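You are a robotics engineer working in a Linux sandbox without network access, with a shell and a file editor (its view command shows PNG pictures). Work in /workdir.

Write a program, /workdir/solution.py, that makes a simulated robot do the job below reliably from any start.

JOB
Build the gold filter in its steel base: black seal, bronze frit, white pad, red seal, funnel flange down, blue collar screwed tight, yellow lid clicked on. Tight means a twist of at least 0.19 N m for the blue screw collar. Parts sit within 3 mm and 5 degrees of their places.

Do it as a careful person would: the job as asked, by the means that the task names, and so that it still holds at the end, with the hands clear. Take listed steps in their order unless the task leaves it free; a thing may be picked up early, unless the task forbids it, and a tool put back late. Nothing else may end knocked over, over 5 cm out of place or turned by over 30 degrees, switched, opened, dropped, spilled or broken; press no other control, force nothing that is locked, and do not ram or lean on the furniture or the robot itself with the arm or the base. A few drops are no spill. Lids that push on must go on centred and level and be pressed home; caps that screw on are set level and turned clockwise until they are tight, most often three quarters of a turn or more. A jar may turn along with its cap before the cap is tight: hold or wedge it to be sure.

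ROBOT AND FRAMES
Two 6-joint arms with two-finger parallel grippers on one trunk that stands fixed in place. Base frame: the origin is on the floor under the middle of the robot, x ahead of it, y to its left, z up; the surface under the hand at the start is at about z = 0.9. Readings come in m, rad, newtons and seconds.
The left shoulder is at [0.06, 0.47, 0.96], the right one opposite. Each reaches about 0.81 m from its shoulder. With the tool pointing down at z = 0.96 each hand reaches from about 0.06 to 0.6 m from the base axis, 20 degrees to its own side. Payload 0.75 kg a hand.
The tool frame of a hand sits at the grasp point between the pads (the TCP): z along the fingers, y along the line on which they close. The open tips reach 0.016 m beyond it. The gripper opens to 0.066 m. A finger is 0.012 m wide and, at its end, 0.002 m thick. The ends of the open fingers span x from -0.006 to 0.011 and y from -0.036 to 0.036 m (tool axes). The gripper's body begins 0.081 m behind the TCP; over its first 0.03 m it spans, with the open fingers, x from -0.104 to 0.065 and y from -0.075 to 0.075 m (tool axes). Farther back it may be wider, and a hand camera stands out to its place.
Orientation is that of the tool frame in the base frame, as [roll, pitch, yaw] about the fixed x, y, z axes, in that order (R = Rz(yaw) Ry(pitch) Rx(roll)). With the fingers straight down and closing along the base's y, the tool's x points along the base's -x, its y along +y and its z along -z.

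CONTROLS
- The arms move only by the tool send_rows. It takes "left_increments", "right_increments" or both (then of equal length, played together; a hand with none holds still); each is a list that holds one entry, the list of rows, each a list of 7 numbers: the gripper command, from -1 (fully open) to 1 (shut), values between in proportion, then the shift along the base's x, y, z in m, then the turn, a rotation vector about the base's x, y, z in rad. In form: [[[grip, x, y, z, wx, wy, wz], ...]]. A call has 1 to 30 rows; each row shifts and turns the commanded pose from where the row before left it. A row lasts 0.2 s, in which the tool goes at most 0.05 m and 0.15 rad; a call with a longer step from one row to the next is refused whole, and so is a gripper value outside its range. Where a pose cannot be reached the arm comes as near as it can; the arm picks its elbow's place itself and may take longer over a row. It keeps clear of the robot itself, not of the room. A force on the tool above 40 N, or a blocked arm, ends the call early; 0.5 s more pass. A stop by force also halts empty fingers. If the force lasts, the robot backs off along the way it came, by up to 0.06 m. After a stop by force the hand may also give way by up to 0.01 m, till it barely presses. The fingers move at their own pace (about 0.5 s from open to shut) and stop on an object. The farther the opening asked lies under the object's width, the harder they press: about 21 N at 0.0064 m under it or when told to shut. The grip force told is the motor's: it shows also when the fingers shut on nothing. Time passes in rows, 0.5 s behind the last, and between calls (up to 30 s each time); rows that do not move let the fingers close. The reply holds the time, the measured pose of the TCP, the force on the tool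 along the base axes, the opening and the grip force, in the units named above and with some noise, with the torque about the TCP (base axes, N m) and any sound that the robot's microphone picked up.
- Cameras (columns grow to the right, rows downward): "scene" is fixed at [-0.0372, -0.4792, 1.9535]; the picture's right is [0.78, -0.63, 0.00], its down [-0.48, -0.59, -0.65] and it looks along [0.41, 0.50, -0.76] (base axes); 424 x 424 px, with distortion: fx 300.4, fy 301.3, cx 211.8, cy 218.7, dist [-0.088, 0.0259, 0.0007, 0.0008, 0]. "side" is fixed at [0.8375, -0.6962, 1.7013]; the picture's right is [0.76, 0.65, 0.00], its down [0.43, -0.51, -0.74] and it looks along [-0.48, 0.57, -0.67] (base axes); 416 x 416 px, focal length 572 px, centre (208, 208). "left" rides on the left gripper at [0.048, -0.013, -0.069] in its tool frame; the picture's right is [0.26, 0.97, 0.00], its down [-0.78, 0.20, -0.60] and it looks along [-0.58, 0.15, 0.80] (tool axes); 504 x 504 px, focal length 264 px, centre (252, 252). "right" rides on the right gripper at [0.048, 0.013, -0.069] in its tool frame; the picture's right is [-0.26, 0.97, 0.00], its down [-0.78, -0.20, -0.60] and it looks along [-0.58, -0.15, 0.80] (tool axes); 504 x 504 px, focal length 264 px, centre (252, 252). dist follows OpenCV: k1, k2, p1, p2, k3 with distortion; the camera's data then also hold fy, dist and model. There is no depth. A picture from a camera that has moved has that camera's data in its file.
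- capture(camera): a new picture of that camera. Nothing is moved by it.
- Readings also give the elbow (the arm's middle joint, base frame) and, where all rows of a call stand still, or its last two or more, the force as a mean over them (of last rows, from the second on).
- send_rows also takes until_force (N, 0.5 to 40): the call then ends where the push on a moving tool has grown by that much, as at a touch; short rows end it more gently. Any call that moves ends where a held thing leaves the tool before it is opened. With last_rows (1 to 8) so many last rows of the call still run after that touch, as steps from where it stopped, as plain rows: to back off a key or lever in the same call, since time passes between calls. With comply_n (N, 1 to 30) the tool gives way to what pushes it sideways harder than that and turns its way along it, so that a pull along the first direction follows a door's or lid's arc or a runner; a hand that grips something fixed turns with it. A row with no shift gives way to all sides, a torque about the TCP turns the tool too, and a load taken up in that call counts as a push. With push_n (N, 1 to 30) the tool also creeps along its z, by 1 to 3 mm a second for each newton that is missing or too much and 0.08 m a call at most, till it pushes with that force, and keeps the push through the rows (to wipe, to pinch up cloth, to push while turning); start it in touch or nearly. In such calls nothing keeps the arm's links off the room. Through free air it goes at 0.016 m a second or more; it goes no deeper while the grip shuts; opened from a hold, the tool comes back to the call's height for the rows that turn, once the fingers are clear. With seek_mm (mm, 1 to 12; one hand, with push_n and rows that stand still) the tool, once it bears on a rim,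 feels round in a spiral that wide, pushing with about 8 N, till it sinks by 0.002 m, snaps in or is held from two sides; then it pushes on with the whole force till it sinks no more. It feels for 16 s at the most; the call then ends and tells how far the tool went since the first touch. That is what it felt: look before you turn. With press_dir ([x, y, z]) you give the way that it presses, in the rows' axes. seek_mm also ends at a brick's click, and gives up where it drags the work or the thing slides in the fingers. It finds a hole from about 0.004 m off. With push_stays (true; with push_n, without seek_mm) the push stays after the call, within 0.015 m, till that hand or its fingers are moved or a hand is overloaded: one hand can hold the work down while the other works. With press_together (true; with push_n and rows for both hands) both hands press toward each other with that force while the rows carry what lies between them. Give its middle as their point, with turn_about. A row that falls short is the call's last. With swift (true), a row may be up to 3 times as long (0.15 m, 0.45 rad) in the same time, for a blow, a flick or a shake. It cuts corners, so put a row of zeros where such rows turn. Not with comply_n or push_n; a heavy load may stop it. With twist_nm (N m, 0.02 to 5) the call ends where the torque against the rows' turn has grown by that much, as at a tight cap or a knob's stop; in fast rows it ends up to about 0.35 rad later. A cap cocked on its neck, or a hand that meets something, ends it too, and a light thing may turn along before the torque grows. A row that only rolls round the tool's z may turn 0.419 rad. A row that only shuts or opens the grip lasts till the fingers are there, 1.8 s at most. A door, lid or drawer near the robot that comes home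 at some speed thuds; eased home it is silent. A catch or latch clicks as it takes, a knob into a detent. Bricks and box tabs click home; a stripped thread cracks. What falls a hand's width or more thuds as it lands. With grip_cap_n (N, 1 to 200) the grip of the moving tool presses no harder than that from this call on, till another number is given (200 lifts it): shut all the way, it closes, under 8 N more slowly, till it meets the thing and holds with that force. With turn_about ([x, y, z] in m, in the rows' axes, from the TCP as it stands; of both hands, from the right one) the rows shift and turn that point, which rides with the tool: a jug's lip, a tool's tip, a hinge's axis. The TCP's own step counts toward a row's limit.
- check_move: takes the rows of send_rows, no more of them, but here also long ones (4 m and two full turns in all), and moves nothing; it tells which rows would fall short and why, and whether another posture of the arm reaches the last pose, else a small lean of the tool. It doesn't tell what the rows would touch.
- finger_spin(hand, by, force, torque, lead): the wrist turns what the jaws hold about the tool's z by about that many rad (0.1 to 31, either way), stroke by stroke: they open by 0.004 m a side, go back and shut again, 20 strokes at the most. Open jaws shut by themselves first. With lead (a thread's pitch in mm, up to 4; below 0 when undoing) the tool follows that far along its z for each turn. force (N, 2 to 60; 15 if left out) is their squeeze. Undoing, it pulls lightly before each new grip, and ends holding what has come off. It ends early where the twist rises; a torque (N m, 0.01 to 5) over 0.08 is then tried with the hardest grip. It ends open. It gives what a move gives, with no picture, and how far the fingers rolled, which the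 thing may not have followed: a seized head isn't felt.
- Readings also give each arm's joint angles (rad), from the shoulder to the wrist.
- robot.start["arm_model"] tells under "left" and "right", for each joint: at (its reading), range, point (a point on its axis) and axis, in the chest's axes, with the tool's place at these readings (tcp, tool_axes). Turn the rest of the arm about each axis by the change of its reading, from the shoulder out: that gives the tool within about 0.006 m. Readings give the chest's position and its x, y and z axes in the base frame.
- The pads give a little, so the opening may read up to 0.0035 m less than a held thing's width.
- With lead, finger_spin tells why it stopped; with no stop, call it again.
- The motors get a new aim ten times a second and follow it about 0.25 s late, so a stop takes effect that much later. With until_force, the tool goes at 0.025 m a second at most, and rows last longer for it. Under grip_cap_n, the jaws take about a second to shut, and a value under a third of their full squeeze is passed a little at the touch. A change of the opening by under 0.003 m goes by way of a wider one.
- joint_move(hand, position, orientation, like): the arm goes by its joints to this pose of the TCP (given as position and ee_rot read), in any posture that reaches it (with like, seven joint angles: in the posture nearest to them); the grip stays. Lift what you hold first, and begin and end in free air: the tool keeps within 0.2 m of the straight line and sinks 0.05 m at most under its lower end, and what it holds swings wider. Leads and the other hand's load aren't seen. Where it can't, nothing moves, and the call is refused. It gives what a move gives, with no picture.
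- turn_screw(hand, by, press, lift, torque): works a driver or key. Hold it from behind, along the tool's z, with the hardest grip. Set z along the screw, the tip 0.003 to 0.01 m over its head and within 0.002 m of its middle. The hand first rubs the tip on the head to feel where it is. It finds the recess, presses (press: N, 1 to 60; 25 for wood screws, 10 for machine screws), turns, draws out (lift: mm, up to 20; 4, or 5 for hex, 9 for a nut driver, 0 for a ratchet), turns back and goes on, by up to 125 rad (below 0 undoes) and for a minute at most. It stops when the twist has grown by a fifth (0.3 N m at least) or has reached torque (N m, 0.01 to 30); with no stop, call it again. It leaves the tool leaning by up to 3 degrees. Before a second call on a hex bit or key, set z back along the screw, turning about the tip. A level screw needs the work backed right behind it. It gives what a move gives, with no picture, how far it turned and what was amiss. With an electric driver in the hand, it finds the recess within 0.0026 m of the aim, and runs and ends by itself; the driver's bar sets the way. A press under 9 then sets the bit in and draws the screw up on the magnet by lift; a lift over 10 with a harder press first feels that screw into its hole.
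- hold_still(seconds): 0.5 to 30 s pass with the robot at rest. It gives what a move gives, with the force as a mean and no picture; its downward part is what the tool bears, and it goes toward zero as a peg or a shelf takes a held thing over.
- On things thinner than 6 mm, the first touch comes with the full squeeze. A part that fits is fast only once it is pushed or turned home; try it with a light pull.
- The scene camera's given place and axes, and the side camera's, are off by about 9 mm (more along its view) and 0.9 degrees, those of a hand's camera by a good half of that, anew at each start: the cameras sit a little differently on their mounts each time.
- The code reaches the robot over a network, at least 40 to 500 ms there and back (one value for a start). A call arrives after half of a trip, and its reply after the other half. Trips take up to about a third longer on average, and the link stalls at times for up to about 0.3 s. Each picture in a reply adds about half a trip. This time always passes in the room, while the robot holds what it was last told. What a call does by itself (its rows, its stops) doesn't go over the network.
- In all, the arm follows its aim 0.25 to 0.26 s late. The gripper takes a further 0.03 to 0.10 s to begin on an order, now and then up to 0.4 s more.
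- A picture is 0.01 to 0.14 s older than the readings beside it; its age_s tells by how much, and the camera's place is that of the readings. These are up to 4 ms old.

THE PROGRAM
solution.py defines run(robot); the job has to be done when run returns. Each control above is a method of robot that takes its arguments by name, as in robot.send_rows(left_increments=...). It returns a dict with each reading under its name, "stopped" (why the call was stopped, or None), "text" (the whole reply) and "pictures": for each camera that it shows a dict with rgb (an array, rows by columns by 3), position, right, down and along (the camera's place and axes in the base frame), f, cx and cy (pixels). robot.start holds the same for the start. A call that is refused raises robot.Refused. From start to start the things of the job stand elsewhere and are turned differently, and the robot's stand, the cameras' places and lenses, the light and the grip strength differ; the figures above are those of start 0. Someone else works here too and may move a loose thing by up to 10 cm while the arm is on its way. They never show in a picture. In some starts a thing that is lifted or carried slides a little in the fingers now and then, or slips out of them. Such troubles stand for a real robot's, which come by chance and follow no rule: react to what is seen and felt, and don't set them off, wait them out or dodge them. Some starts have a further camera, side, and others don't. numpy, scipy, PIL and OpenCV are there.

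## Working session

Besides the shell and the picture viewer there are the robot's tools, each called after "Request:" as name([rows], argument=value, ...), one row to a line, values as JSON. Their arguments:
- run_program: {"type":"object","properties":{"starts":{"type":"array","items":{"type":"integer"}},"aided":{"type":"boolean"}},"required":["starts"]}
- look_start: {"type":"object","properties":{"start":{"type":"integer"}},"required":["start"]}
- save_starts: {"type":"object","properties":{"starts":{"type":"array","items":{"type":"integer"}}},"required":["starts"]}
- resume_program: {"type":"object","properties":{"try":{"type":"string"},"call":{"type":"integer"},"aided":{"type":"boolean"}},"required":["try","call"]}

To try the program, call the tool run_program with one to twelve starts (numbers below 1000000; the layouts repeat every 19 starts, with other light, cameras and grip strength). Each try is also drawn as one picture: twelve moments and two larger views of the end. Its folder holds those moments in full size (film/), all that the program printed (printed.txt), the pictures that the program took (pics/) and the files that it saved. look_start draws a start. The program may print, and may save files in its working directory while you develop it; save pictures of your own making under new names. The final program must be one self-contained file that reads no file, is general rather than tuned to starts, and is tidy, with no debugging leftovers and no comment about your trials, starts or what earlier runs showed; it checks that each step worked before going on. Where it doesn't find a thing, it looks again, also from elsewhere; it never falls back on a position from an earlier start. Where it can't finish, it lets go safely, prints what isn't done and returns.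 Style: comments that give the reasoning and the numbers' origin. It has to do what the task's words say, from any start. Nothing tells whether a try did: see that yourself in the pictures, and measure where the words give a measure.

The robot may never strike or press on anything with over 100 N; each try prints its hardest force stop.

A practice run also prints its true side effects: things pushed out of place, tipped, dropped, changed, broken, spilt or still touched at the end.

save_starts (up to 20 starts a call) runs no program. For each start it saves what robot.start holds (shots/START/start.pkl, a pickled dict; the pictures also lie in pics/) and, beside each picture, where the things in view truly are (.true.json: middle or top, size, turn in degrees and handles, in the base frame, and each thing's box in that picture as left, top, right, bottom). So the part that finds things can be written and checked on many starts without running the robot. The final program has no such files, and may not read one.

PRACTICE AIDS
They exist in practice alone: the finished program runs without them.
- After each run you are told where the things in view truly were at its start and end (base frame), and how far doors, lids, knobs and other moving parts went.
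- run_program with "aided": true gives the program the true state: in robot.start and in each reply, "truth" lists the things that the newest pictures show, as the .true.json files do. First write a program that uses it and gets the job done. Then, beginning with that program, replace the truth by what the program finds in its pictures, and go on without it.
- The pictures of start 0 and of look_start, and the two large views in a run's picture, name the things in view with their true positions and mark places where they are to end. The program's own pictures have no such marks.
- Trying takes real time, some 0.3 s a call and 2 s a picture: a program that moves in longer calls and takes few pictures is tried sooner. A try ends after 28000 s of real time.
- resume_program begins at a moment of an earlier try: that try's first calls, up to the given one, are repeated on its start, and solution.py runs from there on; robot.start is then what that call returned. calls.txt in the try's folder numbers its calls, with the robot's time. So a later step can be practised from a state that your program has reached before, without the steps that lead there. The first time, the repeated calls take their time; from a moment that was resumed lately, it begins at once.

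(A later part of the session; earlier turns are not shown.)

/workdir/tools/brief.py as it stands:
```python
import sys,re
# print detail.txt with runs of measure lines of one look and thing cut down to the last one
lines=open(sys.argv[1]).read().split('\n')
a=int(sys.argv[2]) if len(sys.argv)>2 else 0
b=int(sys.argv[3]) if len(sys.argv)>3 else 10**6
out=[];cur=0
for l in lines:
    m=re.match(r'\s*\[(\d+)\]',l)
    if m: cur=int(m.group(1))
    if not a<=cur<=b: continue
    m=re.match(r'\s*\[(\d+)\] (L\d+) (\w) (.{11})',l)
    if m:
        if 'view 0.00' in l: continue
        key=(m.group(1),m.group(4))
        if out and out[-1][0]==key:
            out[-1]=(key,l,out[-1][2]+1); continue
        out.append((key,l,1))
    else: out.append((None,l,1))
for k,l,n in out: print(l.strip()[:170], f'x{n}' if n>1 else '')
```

Request:
run_program(starts=[312,313,314,315,316,317,318,319])

```text
start 312: the program ran to its end; ended at 579 s after 364 calls; force stops 0; side effects: none; picture: runs/061_start312/film.png
truly, at the start (base frame, m): steel filter base middle [0.359, -0.029, 0.93], turned 107.0 degrees; black seal middle [0.346, 0.1, 0.916], turned -84.0 degrees; bronze frit middle [0.418, 0.108, 0.917], turned -84.0 degrees; white filter pad middle [0.339, 0.172, 0.916], turned -84.0 degrees; red seal middle [0.41, 0.179, 0.916], turned -84.0 degrees; clear filter funnel middle [0.323, -0.151, 0.93], turned -70.0 degrees; blue screw collar middle [0.497, -0.009, 0.91], turned -102.0 degrees; yellow funnel lid middle [0.36, -0.275, 0.906], turned -141.0 degrees; disc rest middle [0.378, 0.14, 0.907], turned -84.0 degrees; hood light switch middle [0.509, 0.3, 1.3], turned to 14.0 degrees (shut -14.0, open 14.0); waste bottle cap middle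 [0.715, 0.065, 1.064], turned -90.0 degrees
truly, at the end (base frame, m): steel filter base middle [0.359, -0.03, 0.93], turned 104.0 degrees; black seal middle [0.37, -0.028, 0.945], turned -109.0 degrees; white filter pad middle [0.37, -0.027, 0.952], turned -99.0 degrees; red seal middle [0.37, -0.027, 0.955], turned -106.0 degrees; clear filter funnel middle [0.37, -0.028, 0.986], turned -73.0 degrees; blue screw collar middle [0.37, -0.028, 0.96], turned -126.0 degrees; yellow funnel lid middle [0.37, -0.028, 1.014], turned -119.0 degrees; hood light switch middle [0.509, 0.3, 1.3], turned to 14.0 degrees (shut -14.0, open 14.0); disc rest middle [0.378, 0.14, 0.907], turned -84.0 degrees
truly, parts that move: hood light switch turns from -14 (shut) to 14 (open) degrees: 14 at the start, 14 to 14 on the way, 14 at the end; left waste cupboard door turns from 0 (shut) to 108 (open) degrees: 0 at the start, 0 to 0 on the way, 0 at the end; right waste cupboard door turns from 0 (shut) to 108 (open) degrees: 0 at the start, 0 to 0 on the way, 0 at the end
SLID funnel call 131 [ 1.9  0.  11.3] 0
collar: turned by 731 degrees, twist 0.54 N m
cpu 21

start 313: the program ran to its end; ended at 685 s after 440 calls; force stops 0; side effects: none; picture: runs/061_start313/film.png
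truly, at the start (base frame, m): steel filter base middle [0.477, 0.005, 0.93], turned 67.0 degrees; black seal middle [0.34, 0.201, 0.916], turned -117.0 degrees; bronze frit middle [0.404, 0.169, 0.917], turned -117.0 degrees; white filter pad middle [0.372, 0.266, 0.916], turned -117.0 degrees; red seal middle [0.436, 0.233, 0.916], turned -117.0 degrees; clear filter funnel middle [0.347, 0.076, 0.93], turned -80.0 degrees; blue screw collar middle [0.505, -0.125, 0.91], turned 103.0 degrees; yellow funnel lid middle [0.373, -0.154, 0.906], turned -64.0 degrees; disc rest middle [0.388, 0.217, 0.907], turned -117.0 degrees; hood light switch middle [0.509, 0.35, 1.3], turned to 14.0 degrees (shut -14.0, open 14.0)
truly, at the end (base frame, m): steel filter base middle [0.476, 0.003, 0.93], turned 63.0 degrees; white filter pad middle [0.486, -0.002, 0.952], turned -135.0 degrees; red seal middle [0.486, -0.002, 0.955], turned -125.0 degrees; clear filter funnel middle [0.486, -0.002, 0.986], turned -103.0 degrees; blue screw collar middle [0.486, -0.002, 0.96], turned 110.0 degrees; yellow funnel lid middle [0.486, -0.002, 1.014], turned -58.0 degrees; hood light switch middle [0.509, 0.35, 1.3], turned to 14.0 degrees (shut -14.0, open 14.0); disc rest middle [0.389, 0.217, 0.907], turned -117.0 degrees
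truly, parts that move: hood light switch turns from -14 (shut) to 14 (open) degrees: 14 at the start, 14 to 14 on the way, 14 at the end; left waste cupboard door turns from 0 (shut) to 108 (open) degrees: 0 at the start, 0 to 0 on the way, 0 at the end; right waste cupboard door turns from 0 (shut) to 108 (open) degrees: 0 at the start, 0 to 0 on the way, 0 at the end
WELL red seal L40 8.1 0.92 None
funnel: it is not seen in the fingers; trying again
SLID funnel call 193 [1.4 0.  2.3] 0
collar: turned by 730 degrees, twist 0.56 N m
cpu 28

start 314: the program ran to its end; ended at 521 s after 348 calls; force stops 0; side effects: none; picture: runs/061_start314/film.png
truly, at the start (base frame, m): steel filter base middle [0.341, -0.081, 0.93], turned -80.0 degrees; black seal middle [0.365, 0.062, 0.916], turned -97.0 degrees; bronze frit middle [0.436, 0.053, 0.917], turned -97.0 degrees; white filter pad middle [0.374, 0.134, 0.916], turned -97.0 degrees; red seal middle [0.446, 0.124, 0.916], turned -97.0 degrees; clear filter funnel middle [0.281, -0.21, 0.93], turned -19.0 degrees; blue screw collar middle [0.312, -0.305, 0.91], turned 135.0 degrees; yellow funnel lid middle [0.41, -0.193, 0.906], turned -63.0 degrees; disc rest middle [0.405, 0.093, 0.907], turned -97.0 degrees; hood light switch middle [0.459, 0.25, 1.3], turned to 14.0 degrees (shut -14.0, open 14.0); waste bottle cap middle [0.665, 0.015, 1.064], turned -90.0 degrees; waste bottle middle [0.665, 0.015, 0.986], turned -90.0 degrees; memory module middle [0.612, -0.345, 0.905], turned -85.0 degrees; wash bottle middle [0.676, 0.125, 1.005], turned -30.0 degrees; short stir bar middle [0.674, -0.135, 0.908], turned -82.0 degrees; intake tray middle [0.645, -0.35, 0.916], turned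 -86.0 degrees
truly, at the end (base frame, m): steel filter base middle [0.337, -0.084, 0.93], turned -84.0 degrees; black seal middle [0.326, -0.085, 0.945], turned -107.0 degrees; bronze frit middle [0.326, -0.086, 0.949], turned -118.0 degrees; white filter pad middle [0.327, -0.085, 0.952], turned -120.0 degrees; red seal middle [0.326, -0.085, 0.955], turned -176.0 degrees; clear filter funnel middle [0.326, -0.085, 0.986], turned -19.0 degrees; blue screw collar middle [0.326, -0.085, 0.96], turned 151.0 degrees; yellow funnel lid middle [0.326, -0.085, 1.014], turned -46.0 degrees; hood light switch middle [0.459, 0.25, 1.3], turned to 14.0 degrees (shut -14.0, open 14.0); disc rest middle [0.406, 0.093, 0.907], turned -97.0 degrees; memory module middle [0.612, -0.345, 0.905], turned -85.0 degrees
truly, parts that move: hood light switch turns from -14 (shut) to 14 (open) degrees: 14 at the start, 14 to 14 on the way, 14 at the end
collar: turned by 720 degrees, twist 0.59 N m
cpu 22

start 315: the program ran to its end; ended at 548 s after 380 calls; force stops 0; side effects: none; picture: runs/061_start315/film.png
truly, at the start (base frame, m): steel filter base middle [0.427, -0.023, 0.93], turned -87.0 degrees; black seal middle [0.404, 0.131, 0.916], turned -100.0 degrees; bronze frit middle [0.475, 0.118, 0.917], turned -100.0 degrees; white filter pad middle [0.417, 0.202, 0.916], turned -100.0 degrees; red seal middle [0.488, 0.189, 0.916], turned -100.0 degrees; clear filter funnel middle [0.407, -0.136, 0.93], turned -14.0 degrees; blue screw collar middle [0.517, -0.169, 0.91], turned -89.0 degrees; yellow funnel lid middle [0.417, -0.33, 0.906], turned 110.0 degrees; disc rest middle [0.446, 0.16, 0.907], turned -100.0 degrees; hood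 light switch middle [0.559, 0.3, 1.3], turned to 14.0 degrees (shut -14.0, open 14.0)
truly, at the end (base frame, m): steel filter base middle [0.427, -0.025, 0.93], turned -91.0 degrees; black seal middle [0.416, -0.025, 0.945], turned -101.0 degrees; bronze frit middle [0.416, -0.024, 0.949], turned -104.0 degrees; white filter pad middle [0.415, -0.024, 0.952], turned -122.0 degrees; red seal middle [0.417, -0.024, 0.955], turned -126.0 degrees; clear filter funnel middle [0.417, -0.024, 0.986], turned -12.0 degrees; blue screw collar middle [0.416, -0.024, 0.96], turned -98.0 degrees; yellow funnel lid middle [0.417, -0.024, 1.014], turned 139.0 degrees; hood light switch middle [0.559, 0.3, 1.3], turned to 14.0 degrees (shut -14.0, open 14.0); disc rest middle [0.447, 0.158, 0.907], turned -100.0 degrees
truly, parts that move: hood light switch turns from -14 (shut) to 14 (open) degrees: 14 at the start, 14 to 14 on the way, 14 at the end; left waste cupboard door turns from 0 (shut) to 108 (open) degrees: 0 at the start, 0 to 0 on the way, 0 at the end
collar: turned by 747 degrees, twist 0.60 N m
cpu 23

start 316: the program ran to its end; ended at 667 s after 391 calls; force stops 0; side effects: none; picture: runs/061_start316/film.png
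truly, at the start (base frame, m): steel filter base middle [0.346, -0.078, 0.93], turned -89.0 degrees; black seal middle [0.286, 0.114, 0.916], turned -121.0 degrees; bronze frit middle [0.347, 0.077, 0.917], turned -121.0 degrees; white filter pad middle [0.324, 0.176, 0.916], turned -121.0 degrees; red seal middle [0.385, 0.138, 0.916], turned -121.0 degrees; clear filter funnel middle [0.467, 0.078, 0.93], turned 81.0 degrees; blue screw collar middle [0.423, -0.202, 0.91], turned 124.0 degrees; yellow funnel lid middle [0.478, -0.109, 0.906], turned -3.0 degrees; disc rest middle [0.336, 0.126, 0.907], turned -121.0 degrees; waste bottle cap middle [0.665, 0.065, 1.064], turned -90.0 degrees; waste bottle middle [0.665, 0.065, 0.986], turned -90.0 degrees
truly, at the end (base frame, m): steel filter base middle [0.349, -0.076, 0.93], turned -91.0 degrees; white filter pad middle [0.338, -0.075, 0.952], turned -142.0 degrees; red seal middle [0.338, -0.075, 0.955], turned -142.0 degrees; clear filter funnel middle [0.338, -0.075, 0.986], turned 89.0 degrees; blue screw collar middle [0.338, -0.076, 0.96], turned 132.0 degrees; yellow funnel lid middle [0.338, -0.075, 1.014], turned 10.0 degrees; disc rest middle [0.336, 0.127, 0.907], turned -122.0 degrees; memory module middle [0.612, -0.295, 0.905], turned -85.0 degrees
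truly, parts that move: left waste cupboard door turns from 0 (shut) to 108 (open) degrees: 0 at the start, 0 to 0 on the way, 0 at the end
funnel: it is not where it was; trying again
SLID collar call 227 [-2.3  0.2 -1.1] 8
collar: turned by 722 degrees, twist 0.68 N m
SLID lid call 359 [ 0.2 -0.   2.9] 0
SLID lid call 374 [ 1.1 -0.1 -0.4] 10
cpu 30

start 317: the program ran to its end; ended at 608 s after 420 calls; force stops 0; side effects: none; picture: runs/061_start317/film.png
truly, at the start (base frame, m): steel filter base middle [0.451, -0.103, 0.93], turned 156.0 degrees; black seal middle [0.281, 0.071, 0.916], turned -105.0 degrees; bronze frit middle [0.35, 0.053, 0.917], turned -105.0 degrees; white filter pad middle [0.3, 0.141, 0.916], turned -105.0 degrees; red seal middle [0.369, 0.122, 0.916], turned -105.0 degrees; clear filter funnel middle [0.298, -0.07, 0.93], turned 96.0 degrees; blue screw collar middle [0.407, -0.326, 0.91], turned 178.0 degrees; yellow funnel lid middle [0.472, 0.029, 0.906], turned -74.0 degrees; disc rest middle [0.325, 0.097, 0.907], turned -105.0 degrees; hood light switch middle [0.459, 0.25, 1.3], turned to 14.0 degrees (shut -14.0, open 14.0); waste bottle cap middle [0.665, 0.015, 1.064], turned -90.0 degrees; memory module middle [0.612, -0.345, 0.905], turned -85.0 degrees; waste bottle middle [0.665, 0.015, 0.986], turned -90.0 degrees; short stir bar middle [0.674, -0.135, 0.908], turned -82.0 degrees; glass dish middle [0.685, -0.135, 0.907], turned -90.0 degrees; wash bottle middle [0.676, 0.125, 1.005], turned -30.0 degrees
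truly, at the end (base frame, m): steel filter base middle [0.446, -0.106, 0.93], turned 145.0 degrees; black seal middle [0.452, -0.097, 0.945], turned -139.0 degrees; bronze frit middle [0.452, -0.097, 0.949], turned -134.0 degrees; white filter pad middle [0.453, -0.097, 0.952], turned -140.0 degrees; red seal middle [0.452, -0.097, 0.955], turned -134.0 degrees; clear filter funnel middle [0.452, -0.097, 0.986], turned 70.0 degrees; blue screw collar middle [0.452, -0.097, 0.96], turned 170.0 degrees; yellow funnel lid middle [0.452, -0.097, 1.014], turned -50.0 degrees; hood light switch middle [0.459, 0.25, 1.3], turned to 14.0 degrees (shut -14.0, open 14.0); disc rest middle [0.325, 0.097, 0.907], turned -105.0 degrees
truly, parts that move: hood light switch turns from -14 (shut) to 14 (open) degrees: 14 at the start, 14 to 14 on the way, 14 at the end; left waste cupboard door turns from 0 (shut) to 108 (open) degrees: 0 at the start, 0 to 0 on the way, 0 at the end
collar: turned by 750 degrees, twist 0.60 N m
cpu 32

start 318: the program ran to its end; ended at 527 s after 356 calls; force stops 0; side effects: none; picture: runs/061_start318/film.png
truly, at the start (base frame, m): steel filter base middle [0.377, -0.102, 0.93], turned 14.0 degrees; black seal middle [0.346, 0.041, 0.916], turned -97.0 degrees; bronze frit middle [0.418, 0.032, 0.917], turned -97.0 degrees; white filter pad middle [0.355, 0.112, 0.916], turned -97.0 degrees; red seal middle [0.427, 0.103, 0.916], turned -97.0 degrees; clear filter funnel middle [0.304, -0.321, 0.93], turned -153.0 degrees; blue screw collar middle [0.313, -0.233, 0.91], turned -104.0 degrees; yellow funnel lid middle [0.498, -0.24, 0.906], turned 41.0 degrees; disc rest middle [0.386, 0.072, 0.907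], turned -97.0 degrees; hood light switch middle [0.459, 0.25, 1.3], turned to 14.0 degrees (shut -14.0, open 14.0); waste bottle cap middle [0.665, 0.015, 1.064], turned -90.0 degrees; waste bottle middle [0.665, 0.015, 0.986], turned -90.0 degrees; wash bottle middle [0.676, 0.124, 1.005], turned -30.0 degrees
truly, at the end (base frame, m): steel filter base middle [0.378, -0.102, 0.93], turned 13.0 degrees; black seal middle [0.38, -0.113, 0.945], turned -111.0 degrees; bronze frit middle [0.38, -0.113, 0.949], turned -104.0 degrees; white filter pad middle [0.381, -0.113, 0.952], turned -112.0 degrees; red seal middle [0.38, -0.113, 0.955], turned -107.0 degrees; clear filter funnel middle [0.381, -0.113, 0.986], turned -137.0 degrees; blue screw collar middle [0.38, -0.113, 0.96], turned -83.0 degrees; yellow funnel lid middle [0.381, -0.113, 1.014], turned 59.0 degrees; hood light switch middle [0.459, 0.25, 1.3], turned to 14.0 degrees (shut -14.0, open 14.0); disc rest middle [0.387, 0.072, 0.907], turned -97.0 degrees; memory module middle [0.612, -0.345, 0.905], turned -85.0 degrees
truly, parts that move: hood light switch turns from -14 (shut) to 14 (open) degrees: 14 at the start, 14 to 14 on the way, 14 at the end; left waste cupboard door turns from 0 (shut) to 108 (open) degrees: 0 at the start, 0 to 0 on the way, 0 at the end
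SLID collar call 199 [-1.5  0.1 -0.8] 12
collar: turned by 723 degrees, twist 0.71 N m
cpu 23

start 319: the program ran to its end; ended at 554 s after 381 calls; force stops 0; side effects: none; picture: runs/061_start319/film.png
truly, at the start (base frame, m): steel filter base middle [0.389, -0.08, 0.93], turned -121.0 degrees; black seal middle [0.341, 0.088, 0.916], turned -84.0 degrees; bronze frit middle [0.413, 0.096, 0.917], turned -84.0 degrees; white filter pad middle [0.333, 0.16, 0.916], turned -84.0 degrees; red seal middle [0.405, 0.168, 0.916], turned -84.0 degrees; clear filter funnel middle [0.378, -0.212, 0.93], turned 13.0 degrees; blue screw collar middle [0.521, -0.216, 0.91], turned 57.0 degrees; yellow funnel lid middle [0.499, 0.057, 0.906], turned -87.0 degrees; disc rest middle [0.373, 0.128, 0.907], turned -84.0 degrees; hood light switch middle [0.509, 0.3, 1.3], turned to 14.0 degrees (shut -14.0, open 14.0)
truly, at the end (base frame, m): steel filter base middle [0.393, -0.078, 0.93], turned -123.0 degrees; black seal middle [0.384, -0.073, 0.945], turned -98.0 degrees; bronze frit middle [0.384, -0.072, 0.949], turned -99.0 degrees; white filter pad middle [0.384, -0.073, 0.952], turned -97.0 degrees; red seal middle [0.385, -0.073, 0.955], turned -104.0 degrees; clear filter funnel middle [0.385, -0.073, 0.986], turned 22.0 degrees; blue screw collar middle [0.384, -0.072, 0.96], turned 71.0 degrees; yellow funnel lid middle [0.385, -0.073, 1.014], turned -102.0 degrees; hood light switch middle [0.509, 0.3, 1.3], turned to 14.0 degrees (shut -14.0, open 14.0); disc rest middle [0.373, 0.128, 0.907], turned -84.0 degrees
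truly, parts that move: hood light switch turns from -14 (shut) to 14 (open) degrees: 14 at the start, 14 to 14 on the way, 14 at the end; left waste cupboard door turns from 0 (shut) to 108 (open) degrees: 0 at the start, 0 to 0 on the way, 0 at the end
funnel: it does not stand in the well; trying again
collar: turned by 732 degrees, twist 0.39 N m
cpu 26
```

```bash
cd /workdir; n=$(grep "MARK 'recover funnel'" runs/061_start313/detail.txt | awk '{print $5}'); python tools/brief.py runs/061_start313/detail.txt $((n-6)) $((n+8)) | cut -c1-160; echo; n=$(grep "MARK 'recover funnel'" runs/061_start319/detail.txt | awk '{print $5}'); python tools/brief.py runs/061_start319/detail.txt $((n-10)) $((n+8)) | cut -c1-160
```

```text
[161] send_rows r 5  p [0.3486, 0.0708, 0.9363] F [-0.4, 0.0, -2.0] Mz 0.01 w 0.0659 
[162] L47 r funnel      view 1.00 sup 0.76 surp 0.8 [-0.1 -0.1 -0.3] [ 0. -0.] 
[163] send_rows r 1 {'grip_cap_n': 20} p [0.3495, 0.0719, 0.9387] F [0.9, 2.1, -0.8] Mz 0.04 w 0.0389 
[164] send_rows r 5  p [0.3499, 0.0735, 0.9593] F [0.5, 0.7, -2.2] Mz -0.02 w 0.0389 
[165] L48 r funnel      view 1.00 sup 0.85 surp 0.2 [ 0.  -0.4  0.6] [ 0.1 -0.3] over [-141.    78.7   19.4] 0.6 x2
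MARK 'carry funnel' call 165 t 236.6 {} 
[166] send_rows r 12  p [0.4685, -0.0315, 1.0432] F [5.4, 4.9, 1.7] Mz 0.01 w 0.0386 
[167] L49 r base        view 0.67 sup 0.84 surp 1.2 [-1.  -0.4 -0.3] [-0.5 -0.1] 
[167] L49 r funnel      view 1.00 sup 0.40 surp 3.0 [-2.2 -2.4 -6. ] [-14.1   7. ] over [-20.5 -27.8 105.3] 1.1 x2
funnel: it is not seen in the fingers; trying again 
MARK 'recover funnel' call 167 t 240.0 {} 
[168] send_rows r 10  p [0.3473, 0.0752, 0.9741] F [0.9, 0.6, 1.3] Mz 0.0 w 0.0386 
[169] send_rows r 5  p [0.348, 0.0739, 0.9562] F [-0.1, -0.9, 12.2] Mz 0.06 w 0.0386 
[170] send_rows r 8 {'push_n': 2} p [0.3472, 0.0722, 0.9563] F [-1.9, -2.3, 2.5] Mz 0.01 w 0.0386 
[171] send_rows r 1  p [0.3476, 0.0696, 0.9519] F [-2.2, -3.3, -0.3] Mz -0.02 w 0.0657 
[172] send_rows r 4  p [0.3498, 0.0725, 1.0056] F [1.0, 0.6, -2.6] Mz -0.01 w 0.0657 
[173] send_rows r 18  p [0.2351, -0.3782, 1.1584] F [0.1, 0.5, -1.5] Mz 0.01 w 0.0657 
[174] send_rows l 12  p [0.3266, 0.0776, 1.0982] F [-3.7, 5.6, -3.9] Mz -0.04 w 0.0659 
[175] L50 l base        view 0.56 sup 0.86 surp 0.6 [0.8 3.  0.1] [ 0.3 -0.1] 
[175] L50 l funnel      view 1.00 sup 0.89 surp 1.3 [ 1.3 -0.   0.2] [ 0.2 -0.7] 
PLAN funnel right tilt 32 heading 62 

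[170] send_rows r 3  p [0.3841, -0.078, 1.0039] F [5.6, 6.6, 2.7] Mz -0.01 w 0.0389 
[171] send_rows r 5  p [0.385, -0.0776, 1.0013] F [6.5, 7.4, 1.2] Mz 0.03 w 0.0389 
[172] L52 r base        view 0.61 sup 0.80 surp 0.6 [-0.1 -0.2  0.1] [-0.2 -0.4] x2
[172] L52 r funnel      view 1.00 sup 0.76 surp 0.0 [ 0.1 -0.1  0. ] [-0.1 -0.1] over [ 1.2  0.  64.2] 0.2 x2
[173] send_rows r 5  p [0.384, -0.0781, 1.001] F [0.2, 0.1, -2.2] Mz -0.01 w 0.0389 
[174] L53 r base        view 0.58 sup 0.75 surp 2.2 [0.2 0.2 0.5] [0.1 0.3] 
[174] L53 r funnel      view 1.00 sup 0.79 surp 0.1 [-0.2  0.1  0. ] [0.2 0.2] over [-0.2 -0.6 63.9] 0.1 x2
[175] send_rows r 7  p [0.3831, -0.0788, 0.9956] F [2.0, 3.3, -0.5] Mz -0.01 w 0.0389 
[176] L54 r base        view 0.47 sup 0.81 surp 1.3 [ 0.1  0.2 -0.1] [ 0.  -0.2] 
[176] L54 r funnel      view 1.00 sup 0.83 surp 0.0 [-0. -0.  0.] [-0. -0.] over [-0.9 -1.  58.3] 0.4 x2
[177] send_rows r 5 {'push_n': 6} p [0.3831, -0.0789, 0.9953] F [3.3, 4.2, 8.3] Mz -0.02 w 0.0389 
LET GO funnel [-1.3 -0.8 57.8] 0.8 
[178] send_rows r 1  p [0.3833, -0.0785, 0.9953] F [2.6, 2.9, 1.1] Mz -0.01 w 0.0659 
MARK 'secure funnel' call 178 t 236.8 {} 
[179] send_rows r 7  p [0.3841, -0.0786, 1.0499] F [-5.3, -6.1, -3.5] Mz -0.03 w 0.0659 
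[180] L55 r base        view 1.00 sup 0.92 surp 0.8 [-0.2 -0.1 -1.4] [-0.1  0.1] 
[180] L55 r funnel      view 1.00 sup 0.83 surp 1.2 [-1.9 -2.   3.3] [-0.8  0.7] over [ 0.  0. 56.] 0.0 x5
funnel: it does not stand in the well; trying again 
MARK 'recover funnel' call 180 t 238.9 {} 
[181] send_rows r 1  p [0.3842, -0.0783, 1.0507] F [-6.1, -5.5, -3.3] Mz 0.02 w 0.0659 
PLAN funnel right tilt 4 heading 51 
[182] send_rows r 2  p [0.3844, -0.0792, 1.0656] F [-4.6, -5.5, -2.4] Mz -0.01 w 0.0659 
[183] L56 r funnel      view 1.00 sup 0.74 surp 0.3 [ 1.1  0.6 -0.4] [ 0.4 -1. ] x2
[184] send_rows r 2  p [0.3849, -0.0775, 1.0399] F [6.6, 7.7, 3.2] Mz 0.01 w 0.0659 
[185] L57 r funnel      view 1.00 sup 0.70 surp 0.1 [-0.2  0.   0. ] [0. 0.] x2
[186] send_rows r 5  p [0.3821, -0.0801, 1.0404] F [5.2, 6.2, 2.4] Mz 0.02 w 0.0659 
[187] send_rows r 5  p [0.383, -0.0801, 1.0418] F [1.7, 2.9, -0.1] Mz 0.05 w 0.0659 
[188] send_rows r 7  p [0.3804, -0.0815, 1.0004] F [4.9, 7.0, 1.7] Mz -0.03 w 0.0659 
```

Request:
run_program(starts=[320,321,322,1001,2002,3003,4004,5005])

```text
start 320: the program ran to its end; ended at 706 s after 444 calls; force stops 0; side effects: none; picture: runs/062_start320/film.png
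truly, at the start (base frame, m): steel filter base middle [0.469, -0.045, 0.93], turned 96.0 degrees; black seal middle [0.365, 0.063, 0.916], turned -89.0 degrees; bronze frit middle [0.437, 0.064, 0.917], turned -89.0 degrees; white filter pad middle [0.364, 0.135, 0.916], turned -89.0 degrees; red seal middle [0.436, 0.136, 0.916], turned -89.0 degrees; clear filter funnel middle [0.355, -0.034, 0.93], turned -145.0 degrees; blue screw collar middle [0.475, -0.177, 0.91], turned 59.0 degrees; yellow funnel lid middle [0.346, -0.188, 0.906], turned 115.0 degrees; disc rest middle [0.401, 0.1, 0.907], turned -89.0 degrees; hood light switch middle [0.509, 0.3, 1.3], turned to 14.0 degrees (shut -14.0, open 14.0); waste bottle cap middle [0.715, 0.065, 1.064], turned -90.0 degrees
truly, at the end (base frame, m): steel filter base middle [0.468, -0.047, 0.93], turned 94.0 degrees; black seal middle [0.48, -0.047, 0.945], turned -106.0 degrees; bronze frit middle [0.479, -0.046, 0.949], turned -80.0 degrees; white filter pad middle [0.479, -0.046, 0.952], turned -95.0 degrees; red seal middle [0.479, -0.046, 0.955], turned -104.0 degrees; clear filter funnel middle [0.479, -0.046, 0.986], turned -158.0 degrees; blue screw collar middle [0.479, -0.046, 0.96], turned 64.0 degrees; yellow funnel lid middle [0.479, -0.046, 1.014], turned 92.0 degrees; hood light switch middle [0.509, 0.3, 1.3], turned to 14.0 degrees (shut -14.0, open 14.0); disc rest middle [0.402, 0.097, 0.907], turned -89.0 degrees
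truly, parts that move: hood light switch turns from -14 (shut) to 14 (open) degrees: 14 at the start, 14 to 14 on the way, 14 at the end; left waste cupboard door turns from 0 (shut) to 108 (open) degrees: 0 at the start, 0 to 0 on the way, 0 at the end; right waste cupboard door turns from 0 (shut) to 108 (open) degrees: 0 at the start, 0 to 0 on the way, 0 at the end
collar: turned by 722 degrees, twist 0.61 N m
lid: it is not where it was; trying again
lid: the hand is up against something; trying again
cpu 32

start 321: the program ran to its end; ended at 707 s after 407 calls; force stops 0; side effects: none; picture: runs/062_start321/film.png
truly, at the start (base frame, m): steel filter base middle [0.393, 0.024, 0.93], turned -84.0 degrees; black seal middle [0.433, 0.133, 0.916], turned -77.0 degrees; bronze frit middle [0.503, 0.15, 0.917], turned -77.0 degrees; white filter pad middle [0.416, 0.203, 0.916], turned -77.0 degrees; red seal middle [0.486, 0.22, 0.916], turned -77.0 degrees; clear filter funnel middle [0.354, -0.117, 0.93], turned -66.0 degrees; blue screw collar middle [0.475, -0.285, 0.91], turned -139.0 degrees; yellow funnel lid middle [0.437, -0.162, 0.906], turned -76.0 degrees; disc rest middle [0.459, 0.176, 0.907], turned -77.0 degrees
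truly, at the end (base frame, m): steel filter base middle [0.392, 0.024, 0.93], turned -86.0 degrees; bronze frit middle [0.381, 0.023, 0.949], turned -97.0 degrees; white filter pad middle [0.381, 0.024, 0.952], turned -98.0 degrees; red seal middle [0.381, 0.023, 0.955], turned -134.0 degrees; clear filter funnel middle [0.381, 0.024, 0.986], turned -63.0 degrees; blue screw collar middle [0.381, 0.023, 0.96], turned -108.0 degrees; yellow funnel lid middle [0.381, 0.024, 1.014], turned -59.0 degrees; disc rest middle [0.459, 0.176, 0.907], turned -77.0 degrees
truly, parts that move: left waste cupboard door turns from 0 (shut) to 108 (open) degrees: 0 at the start, 0 to 0 on the way, 0 at the end
SLID funnel call 141 [ 2.1 -0.3  4.6] 0
collar: turned by 719 degrees, twist 0.50 N m
cpu 28

start 322: the program ran to its end; ended at 556 s after 326 calls; force stops 0; side effects: none; picture: runs/062_start322/film.png
truly, at the start (base frame, m): steel filter base middle [0.325, 0.042, 0.93], turned -70.0 degrees; black seal middle [0.363, 0.192, 0.916], turned -65.0 degrees; bronze frit middle [0.428, 0.222, 0.917], turned -65.0 degrees; white filter pad middle [0.332, 0.257, 0.916], turned -65.0 degrees; red seal middle [0.397, 0.287, 0.916], turned -65.0 degrees; clear filter funnel middle [0.27, -0.134, 0.93], turned -29.0 degrees; blue screw collar middle [0.393, -0.237, 0.91], turned 149.0 degrees; yellow funnel lid middle [0.455, -0.001, 0.906], turned 67.0 degrees; disc rest middle [0.38, 0.239, 0.907], turned -65.0 degrees; waste bottle cap middle [0.665, 0.165, 1.064], turned -90.0 degrees; waste bottle middle [0.665, 0.165, 0.986], turned -90.0 degrees; wash bottle middle [0.676, 0.275, 1.005], turned -30.0 degrees; memory module middle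 [0.612, -0.195, 0.905], turned -85.0 degrees
truly, at the end (base frame, m): steel filter base middle [0.326, 0.044, 0.93], turned -75.0 degrees; clear filter funnel middle [0.315, 0.04, 0.986], turned -28.0 degrees; blue screw collar middle [0.315, 0.041, 0.96], turned 173.0 degrees; yellow funnel lid middle [0.315, 0.04, 1.014], turned 60.0 degrees; disc rest middle [0.38, 0.239, 0.907], turned -65.0 degrees
truly, parts that move: left waste cupboard door turns from 0 (shut) to 108 (open) degrees: 0 at the start, 0 to 0 on the way, 0 at the end; right waste cupboard door turns from 0 (shut) to 108 (open) degrees: 0 at the start, 0 to 0 on the way, 0 at the end
collar: turned by 723 degrees, twist 0.69 N m
cpu 28

start 1001: the program ran to its end; ended at 622 s after 362 calls; force stops 0; side effects: none; picture: runs/062_start1001/film.png
truly, at the start (base frame, m): steel filter base middle [0.451, -0.103, 0.93], turned 156.0 degrees; black seal middle [0.281, 0.071, 0.916], turned -105.0 degrees; bronze frit middle [0.35, 0.053, 0.917], turned -105.0 degrees; white filter pad middle [0.3, 0.141, 0.916], turned -105.0 degrees; red seal middle [0.369, 0.122, 0.916], turned -105.0 degrees; clear filter funnel middle [0.298, -0.07, 0.93], turned 96.0 degrees; blue screw collar middle [0.407, -0.326, 0.91], turned 178.0 degrees; yellow funnel lid middle [0.472, 0.029, 0.906], turned -74.0 degrees; disc rest middle [0.325, 0.097, 0.907], turned -105.0 degrees; waste bottle cap middle [0.665, 0.015, 1.064], turned -90.0 degrees; waste bottle middle [0.665, 0.015, 0.986], turned -90.0 degrees; memory module middle [0.612, -0.345, 0.905], turned -85.0 degrees; wash bottle middle [0.676, 0.125, 1.005], turned -30.0 degrees; short stir bar middle [0.674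, -0.135, 0.908], turned -82.0 degrees; intake tray middle [0.645, -0.35, 0.916], turned -86.0 degrees; memory module middle [0.646, -0.352, 0.905], turned -87.0 degrees
truly, at the end (base frame, m): steel filter base middle [0.451, -0.102, 0.93], turned 150.0 degrees; black seal middle [0.457, -0.092, 0.945], turned -135.0 degrees; bronze frit middle [0.456, -0.092, 0.949], turned -132.0 degrees; white filter pad middle [0.456, -0.093, 0.952], turned -130.0 degrees; red seal middle [0.456, -0.093, 0.955], turned -123.0 degrees; clear filter funnel middle [0.456, -0.092, 0.986], turned 87.0 degrees; blue screw collar middle [0.456, -0.092, 0.96], turned -169.0 degrees; yellow funnel lid middle [0.456, -0.092, 1.014], turned -65.0 degrees; disc rest middle [0.325, 0.097, 0.907], turned -105.0 degrees
SLID bronze frit call 67 [1.2 0.  3.1] 0
collar: turned by 719 degrees, twist 0.59 N m
cpu 25

start 2002: the program ran to its end; ended at 647 s after 431 calls; force stops 0; side effects: none; picture: runs/062_start2002/film.png
truly, at the start (base frame, m): steel filter base middle [0.437, -0.065, 0.93], turned 113.0 degrees; black seal middle [0.388, 0.127, 0.916], turned -88.0 degrees; bronze frit middle [0.46, 0.129, 0.917], turned -88.0 degrees; white filter pad middle [0.386, 0.198, 0.916], turned -88.0 degrees; red seal middle [0.458, 0.201, 0.916], turned -88.0 degrees; clear filter funnel middle [0.546, 0.146, 0.93], turned -91.0 degrees; blue screw collar middle [0.517, -0.246, 0.91], turned 58.0 degrees; yellow funnel lid middle [0.528, 0.055, 0.906], turned 75.0 degrees; disc rest middle [0.423, 0.164, 0.907], turned -88.0 degrees
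truly, at the end (base frame, m): steel filter base middle [0.439, -0.064, 0.93], turned 108.0 degrees; bronze frit middle [0.449, -0.06, 0.949], turned -91.0 degrees; white filter pad middle [0.449, -0.061, 0.952], turned -107.0 degrees; red seal middle [0.45, -0.061, 0.955], turned -112.0 degrees; clear filter funnel middle [0.45, -0.061, 0.986], turned -116.0 degrees; blue screw collar middle [0.449, -0.061, 0.96], turned 66.0 degrees; yellow funnel lid middle [0.45, -0.061, 1.014], turned 64.0 degrees; disc rest middle [0.424, 0.163, 0.907], turned -88.0 degrees
truly, parts that move: left waste cupboard door turns from 0 (shut) to 108 (open) degrees: 0 at the start, 0 to 0 on the way, 0 at the end
collar: turned by 725 degrees, twist 0.65 N m
cpu 25

start 3003: the program ran to its end; ended at 568 s after 367 calls; force stops 0; side effects: none; picture: runs/062_start3003/film.png
truly, at the start (base frame, m): steel filter base middle [0.325, 0.036, 0.93], turned -91.0 degrees; black seal middle [0.284, 0.18, 0.916], turned -111.0 degrees; bronze frit middle [0.352, 0.154, 0.917], turned -111.0 degrees; white filter pad middle [0.31, 0.247, 0.916], turned -111.0 degrees; red seal middle [0.378, 0.222, 0.916], turned -111.0 degrees; clear filter funnel middle [0.357, -0.274, 0.93], turned -127.0 degrees; blue screw collar middle [0.466, -0.169, 0.91], turned -150.0 degrees; yellow funnel lid middle [0.3, -0.06, 0.906], turned -180.0 degrees; disc rest middle [0.331, 0.201, 0.907], turned -111.0 degrees; waste bottle cap middle [0.665, 0.115, 1.064], turned -90.0 degrees; waste bottle middle [0.665, 0.115, 0.986], turned -90.0 degrees; wash bottle middle [0.676, 0.224, 1.005], turned -30.0 degrees; memory module middle [0.612, -0.245, 0.905], turned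 -85.0 degrees; short stir bar middle [0.674, -0.035, 0.908], turned -82.0 degrees
truly, at the end (base frame, m): steel filter base middle [0.324, 0.037, 0.93], turned -93.0 degrees; white filter pad middle [0.313, 0.038, 0.952], turned -130.0 degrees; red seal middle [0.313, 0.038, 0.955], turned -133.0 degrees; clear filter funnel middle [0.313, 0.038, 0.986], turned -99.0 degrees; blue screw collar middle [0.313, 0.038, 0.96], turned -135.0 degrees; yellow funnel lid middle [0.313, 0.038, 1.014], turned -177.0 degrees; disc rest middle [0.331, 0.201, 0.907], turned -111.0 degrees
truly, parts that move: left waste cupboard door turns from 0 (shut) to 108 (open) degrees: 0 at the start, 0 to 0 on the way, 0 at the end
collar: turned by 732 degrees, twist 0.45 N m
cpu 24

start 4004: the program ran to its end; ended at 660 s after 372 calls; force stops 0; side effects: none; picture: runs/062_start4004/film.png
truly, at the start (base frame, m): steel filter base middle [0.377, -0.102, 0.93], turned 14.0 degrees; black seal middle [0.346, 0.041, 0.916], turned -97.0 degrees; bronze frit middle [0.418, 0.032, 0.917], turned -97.0 degrees; white filter pad middle [0.355, 0.113, 0.916], turned -97.0 degrees; red seal middle [0.427, 0.103, 0.916], turned -97.0 degrees; clear filter funnel middle [0.304, -0.321, 0.93], turned -153.0 degrees; blue screw collar middle [0.313, -0.233, 0.91], turned -104.0 degrees; yellow funnel lid middle [0.498, -0.24, 0.906], turned 41.0 degrees; disc rest middle [0.386, 0.072, 0.907], turned -97.0 degrees; hood light switch middle [0.459, 0.25, 1.3], turned to 14.0 degrees (shut -14.0, open 14.0); waste bottle cap middle [0.665, 0.015, 1.064], turned -90.0 degrees; memory module middle [0.612, -0.345, 0.905], turned -85.0 degrees; waste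 bottle middle [0.665, 0.015, 0.986], turned -90.0 degrees; short stir bar middle [0.674, -0.135, 0.908], turned -82.0 degrees; wash bottle middle [0.676, 0.125, 1.005], turned -30.0 degrees; glass dish middle [0.685, -0.135, 0.907], turned -90.0 degrees
truly, at the end (base frame, m): steel filter base middle [0.378, -0.103, 0.93], turned 11.0 degrees; black seal middle [0.38, -0.113, 0.945], turned -112.0 degrees; bronze frit middle [0.38, -0.113, 0.949], turned -106.0 degrees; white filter pad middle [0.38, -0.113, 0.952], turned -116.0 degrees; red seal middle [0.38, -0.113, 0.955], turned -108.0 degrees; clear filter funnel middle [0.38, -0.114, 0.986], turned -137.0 degrees; blue screw collar middle [0.38, -0.113, 0.96], turned -85.0 degrees; yellow funnel lid middle [0.38, -0.114, 1.014], turned 61.0 degrees; hood light switch middle [0.459, 0.25, 1.3], turned to 14.0 degrees (shut -14.0, open 14.0); disc rest middle [0.387, 0.072, 0.907], turned -97.0 degrees; memory module middle [0.612, -0.345, 0.905], turned -85.0 degrees
truly, parts that move: hood light switch turns from -14 (shut) to 14 (open) degrees: 14 at the start, 14 to 14 on the way, 14 at the end; left waste cupboard door turns from 0 (shut) to 108 (open) degrees: 0 at the start, 0 to 0 on the way, 0 at the end
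collar: turned by 724 degrees, twist 0.61 N m
cpu 22

start 5005: the program ran to its end; ended at 672 s after 434 calls; force stops 0; side effects: none; picture: runs/062_start5005/film.png
truly, at the start (base frame, m): steel filter base middle [0.359, -0.03, 0.93], turned 107.0 degrees; black seal middle [0.346, 0.1, 0.916], turned -84.0 degrees; bronze frit middle [0.418, 0.108, 0.917], turned -84.0 degrees; white filter pad middle [0.339, 0.172, 0.916], turned -84.0 degrees; red seal middle [0.41, 0.179, 0.916], turned -84.0 degrees; clear filter funnel middle [0.323, -0.151, 0.93], turned -70.0 degrees; blue screw collar middle [0.497, -0.01, 0.91], turned -102.0 degrees; yellow funnel lid middle [0.36, -0.275, 0.906], turned -141.0 degrees; disc rest middle [0.378, 0.14, 0.907], turned -84.0 degrees; hood light switch middle [0.509, 0.3, 1.3], turned to 14.0 degrees (shut -14.0, open 14.0); waste bottle cap middle [0.715, 0.065, 1.064], turned -90.0 degrees
truly, at the end (base frame, m): steel filter base middle [0.353, -0.039, 0.93], turned 89.0 degrees; black seal middle [0.364, -0.038, 0.945], turned -109.0 degrees; bronze frit middle [0.363, -0.039, 0.949], turned -116.0 degrees; white filter pad middle [0.364, -0.039, 0.952], turned -116.0 degrees; red seal middle [0.364, -0.038, 0.955], turned -123.0 degrees; clear filter funnel middle [0.364, -0.039, 0.986], turned -87.0 degrees; blue screw collar middle [0.364, -0.039, 0.96], turned -147.0 degrees; yellow funnel lid middle [0.364, -0.039, 1.014], turned -120.0 degrees; hood light switch middle [0.509, 0.3, 1.3], turned to 14.0 degrees (shut -14.0, open 14.0); disc rest middle [0.378, 0.14, 0.907], turned -84.0 degrees
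truly, parts that move: hood light switch turns from -14 (shut) to 14 (open) degrees: 14 at the start, 14 to 14 on the way, 14 at the end; left waste cupboard door turns from 0 (shut) to 108 (open) degrees: 0 at the start, 0 to 0 on the way, 0 at the end; right waste cupboard door turns from 0 (shut) to 108 (open) degrees: 0 at the start, 0 to 0 on the way, 0 at the end
SLID collar call 198 [-1.3 -0.1  0.1] 9
collar: turned by 745 degrees, twist 0.60 N m
cpu 25
```

```bash
cd /workdir; for d in runs/06[0-2]_*; do echo -n "${d#runs/} "; grep STROKE $d/detail.txt | tail -1; done
```

```text
060_start304 STROKE 743 [0.06, 0.07, 0.05, 0.06, 0.02, 0.1, 0.14, 0.07, 0.22, 0.4, 0.08, 0.01, 0.64]
060_start305 STROKE 730 [0.07, 0.06, 0.06, 0.06, 0.05, 0.06, 0.27, 0.35, 0.35, 0.06, 0.53]
060_start306 STROKE 737 [0.07, 0.03, 0.1, 0.02, 0.01, 0.05, 0.04, 0.0, 0.06, 0.05, 0.05, 0.03, 0.06, 0.04, 0.07, 0.05, 0.09, 0.08, 0.02, 0.04, 0.05, 0.06, 0.08, 0.01, 0.03, 0.02, 0.06, 0.08, 0.07, 0.02, 0.08, 0.06, 0.05, 0.04, 0.08, 0.05, 0.08, 0.04, 0.04, 0.06, 0.07, 0.08, 0.07, 0.06, 0.06, 0.2, 0.06, 0.05, 0.6, 0.62]
060_start307 STROKE 740 [0.02, 0.06, 0.04, 0.08, 0.06, 0.09, 0.02, 0.06, 0.06, 0.05, 0.11, 0.09, 0.13, 0.17, 0.06, 0.34, 0.32, 0.52]
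060_start308 STROKE 734 [0.08, 0.05, 0.02, 0.05, 0.09, 0.05, 0.1, 0.1, 0.05, 0.05, 0.04, 0.11, 0.07, 0.09, 0.06, 0.06, 0.09, 0.08, 0.06, 0.08, 0.04, 0.06, 0.04, 0.09, 0.08, 0.02, 0.0, 0.01, 0.06, 0.15, 0.11, 0.11, 0.1, 0.34, 0.57]
060_start309 STROKE 730 [0.01, 0.05, 0.04, 0.05, 0.07, 0.05, 0.25, 0.37, 0.03, 0.15, 0.58]
060_start310 STROKE 732 [0.05, 0.04, 0.05, 0.1, 0.05, 0.1, 0.07, 0.06, 0.06, 0.04, 0.03, 0.04, 0.02, 0.0, 0.08, 0.07, 0.09, 0.1, 0.1, 0.09, 0.07, 0.06, 0.04, 0.04, 0.07, 0.18, 0.26, 0.28, 0.37, 0.38, 0.59]
060_start311 STROKE 727 [0.08, 0.05, 0.05, 0.05, 0.04, 0.04, 0.06, 0.04, 0.06, 0.07, 0.1, 0.05, 0.1, 0.06, 0.05, 0.07, 0.04, 0.06, 0.05, 0.05, 0.03, 0.07, 0.05, 0.06, 0.08, 0.09, 0.13, 0.05, 0.03, 0.04, 0.11, 0.02, 0.23, 0.29, 0.36, 0.08, 0.07, 0.54]
061_start312 STROKE 731 [0.05, 0.06, 0.06, 0.06, 0.06, 0.05, 0.04, 0.08, 0.06, 0.03, 0.04, 0.06, 0.05, 0.08, 0.06, 0.06, 0.03, 0.07, 0.05, 0.09, 0.08, 0.1, 0.03, 0.05, 0.07, 0.11, 0.04, 0.12, 0.22, 0.08, 0.02, 0.37, 0.54]
061_start313 STROKE 730 [0.1, 0.1, 0.02, 0.07, 0.08, 0.07, 0.09, 0.19, 0.1, 0.25, 0.35, 0.56]
061_start314 STROKE 720 [0.04, 0.05, 0.05, 0.0, 0.06, 0.05, 0.03, 0.05, 0.08, 0.02, 0.08, 0.04, 0.08, 0.05, 0.05, 0.05, 0.14, 0.19, 0.06, 0.17, 0.38, 0.59]
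061_start315 STROKE 747 [0.08, 0.05, 0.06, 0.09, 0.05, 0.12, 0.1, 0.05, 0.05, 0.07, 0.05, 0.06, 0.05, 0.1, 0.03, 0.11, 0.07, 0.13, 0.2, 0.03, 0.35, 0.39, 0.05, 0.05, 0.6]
061_start316 STROKE 722 [-0.01, 0.09, 0.06, 0.04, 0.05, 0.1, 0.02, 0.03, 0.08, 0.05, 0.09, 0.09, 0.09, 0.08, 0.06, 0.01, 0.01, 0.02, 0.08, 0.04, 0.03, 0.0, 0.13, 0.06, 0.28, 0.35, 0.41, 0.03, 0.68]
061_start317 STROKE 750 [0.07, 0.01, 0.01, 0.07, 0.04, 0.04, 0.06, 0.05, 0.03, 0.07, 0.07, 0.05, 0.05, 0.09, 0.09, 0.05, 0.13, 0.28, 0.34, 0.05, 0.47, 0.22, 0.6]
061_start318 STROKE 723 [0.06, 0.04, 0.06, 0.03, 0.15, 0.19, 0.3, 0.33, 0.37, 0.71]
061_start319 STROKE 732 [0.05, 0.06, 0.03, 0.06, 0.1, 0.09, 0.29, 0.34, 0.39, 0.03, 0.39]
062_start1001 STROKE 719 [0.01, 0.03, 0.1, 0.05, 0.03, 0.04, 0.06, 0.05, 0.07, 0.08, 0.05, 0.09, 0.1, 0.06, 0.03, 0.07, 0.06, 0.05, 0.06, 0.07, 0.06, 0.06, 0.16, 0.21, 0.29, 0.31, 0.4, 0.59]
062_start2002 STROKE 725 [0.05, 0.06, 0.01, 0.08, 0.08, 0.05, 0.09, 0.07, 0.06, 0.07, 0.04, 0.02, 0.09, 0.06, 0.07, 0.03, 0.08, 0.08, 0.04, 0.08, 0.08, 0.05, 0.05, 0.03, 0.02, 0.07, 0.04, 0.04, 0.02, 0.06, 0.08, 0.06, 0.06, 0.03, 0.04, 0.03, 0.04, 0.04, 0.03, 0.08, 0.04, 0.07, 0.06, 0.06, 0.05, 0.03, 0.03, 0.05, 0.02, 0.02, 0.06, 0.04, 0.06, 0.05, 0.08, 0.05, 0.01, 0.06, 0.05, 0.23, 0.33, 0.38, 0.05, 0.24, 0.65]
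062_start3003 STROKE 732 [0.04, 0.05, 0.03, 0.02, 0.04, 0.06, 0.05, 0.05, 0.06, 0.04, 0.05, 0.07, 0.06, 0.06, 0.05, 0.1, 0.13, 0.09, 0.08, 0.33, 0.33, 0.01, 0.45]
062_start320 STROKE 722 [0.07, 0.11, 0.05, 0.06, 0.07, 0.05, 0.04, 0.05, 0.05, 0.03, 0.06, 0.08, 0.05, 0.09, 0.03, 0.01, 0.09, 0.24, 0.33, 0.13, 0.04, 0.61]
062_start321 STROKE 719 [0.06, 0.07, 0.06, 0.05, 0.09, 0.05, 0.07, 0.03, 0.06, 0.02, 0.05, 0.05, 0.14, 0.2, 0.23, 0.34, 0.36, 0.5]
062_start322 STROKE 723 [0.06, 0.03, 0.06, 0.09, 0.18, 0.06, 0.1, 0.35, 0.36, 0.69]
062_start4004 STROKE 724 [0.06, 0.09, 0.02, 0.05, 0.07, 0.03, 0.08, 0.07, 0.03, 0.01, 0.04, 0.08, 0.09, 0.09, 0.02, 0.02, 0.03, 0.07, 0.07, 0.03, 0.05, 0.07, 0.05, 0.06, 0.05, 0.11, 0.1, 0.08, 0.03, 0.05, 0.09, 0.04, 0.12, 0.21, 0.28, 0.35, 0.37, 0.61]
062_start5005 STROKE 745 [0.04, 0.11, 0.06, 0.05, 0.07, 0.07, 0.07, 0.04, 0.06, 0.09, 0.11, 0.09, 0.06, 0.06, 0.04, 0.06, 0.1, 0.0, 0.05, 0.07, 0.04, 0.01, 0.04, 0.1, 0.05, 0.06, 0.1, 0.09, 0.05, 0.04, 0.08, 0.06, 0.04, 0.04, 0.09, 0.01, 0.03, 0.06, 0.08, 0.05, 0.04, 0.06, 0.12, 0.07, 0.07, 0.06, 0.04, 0.08, 0.06, 0.08, 0.09, 0.05, -0.01, 0.04, 0.06, 0.04, 0.01, 0.08, 0.09, 0.06, 0.02, 0.05, 0.06, 0.12, 0.1, 0.12, 0.07, 0.07, 0.03, 0.04, 0.06, 0.08, 0.04, 0.0, 0.22, 0.32, 0.0, 0.47, 0.6]
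```

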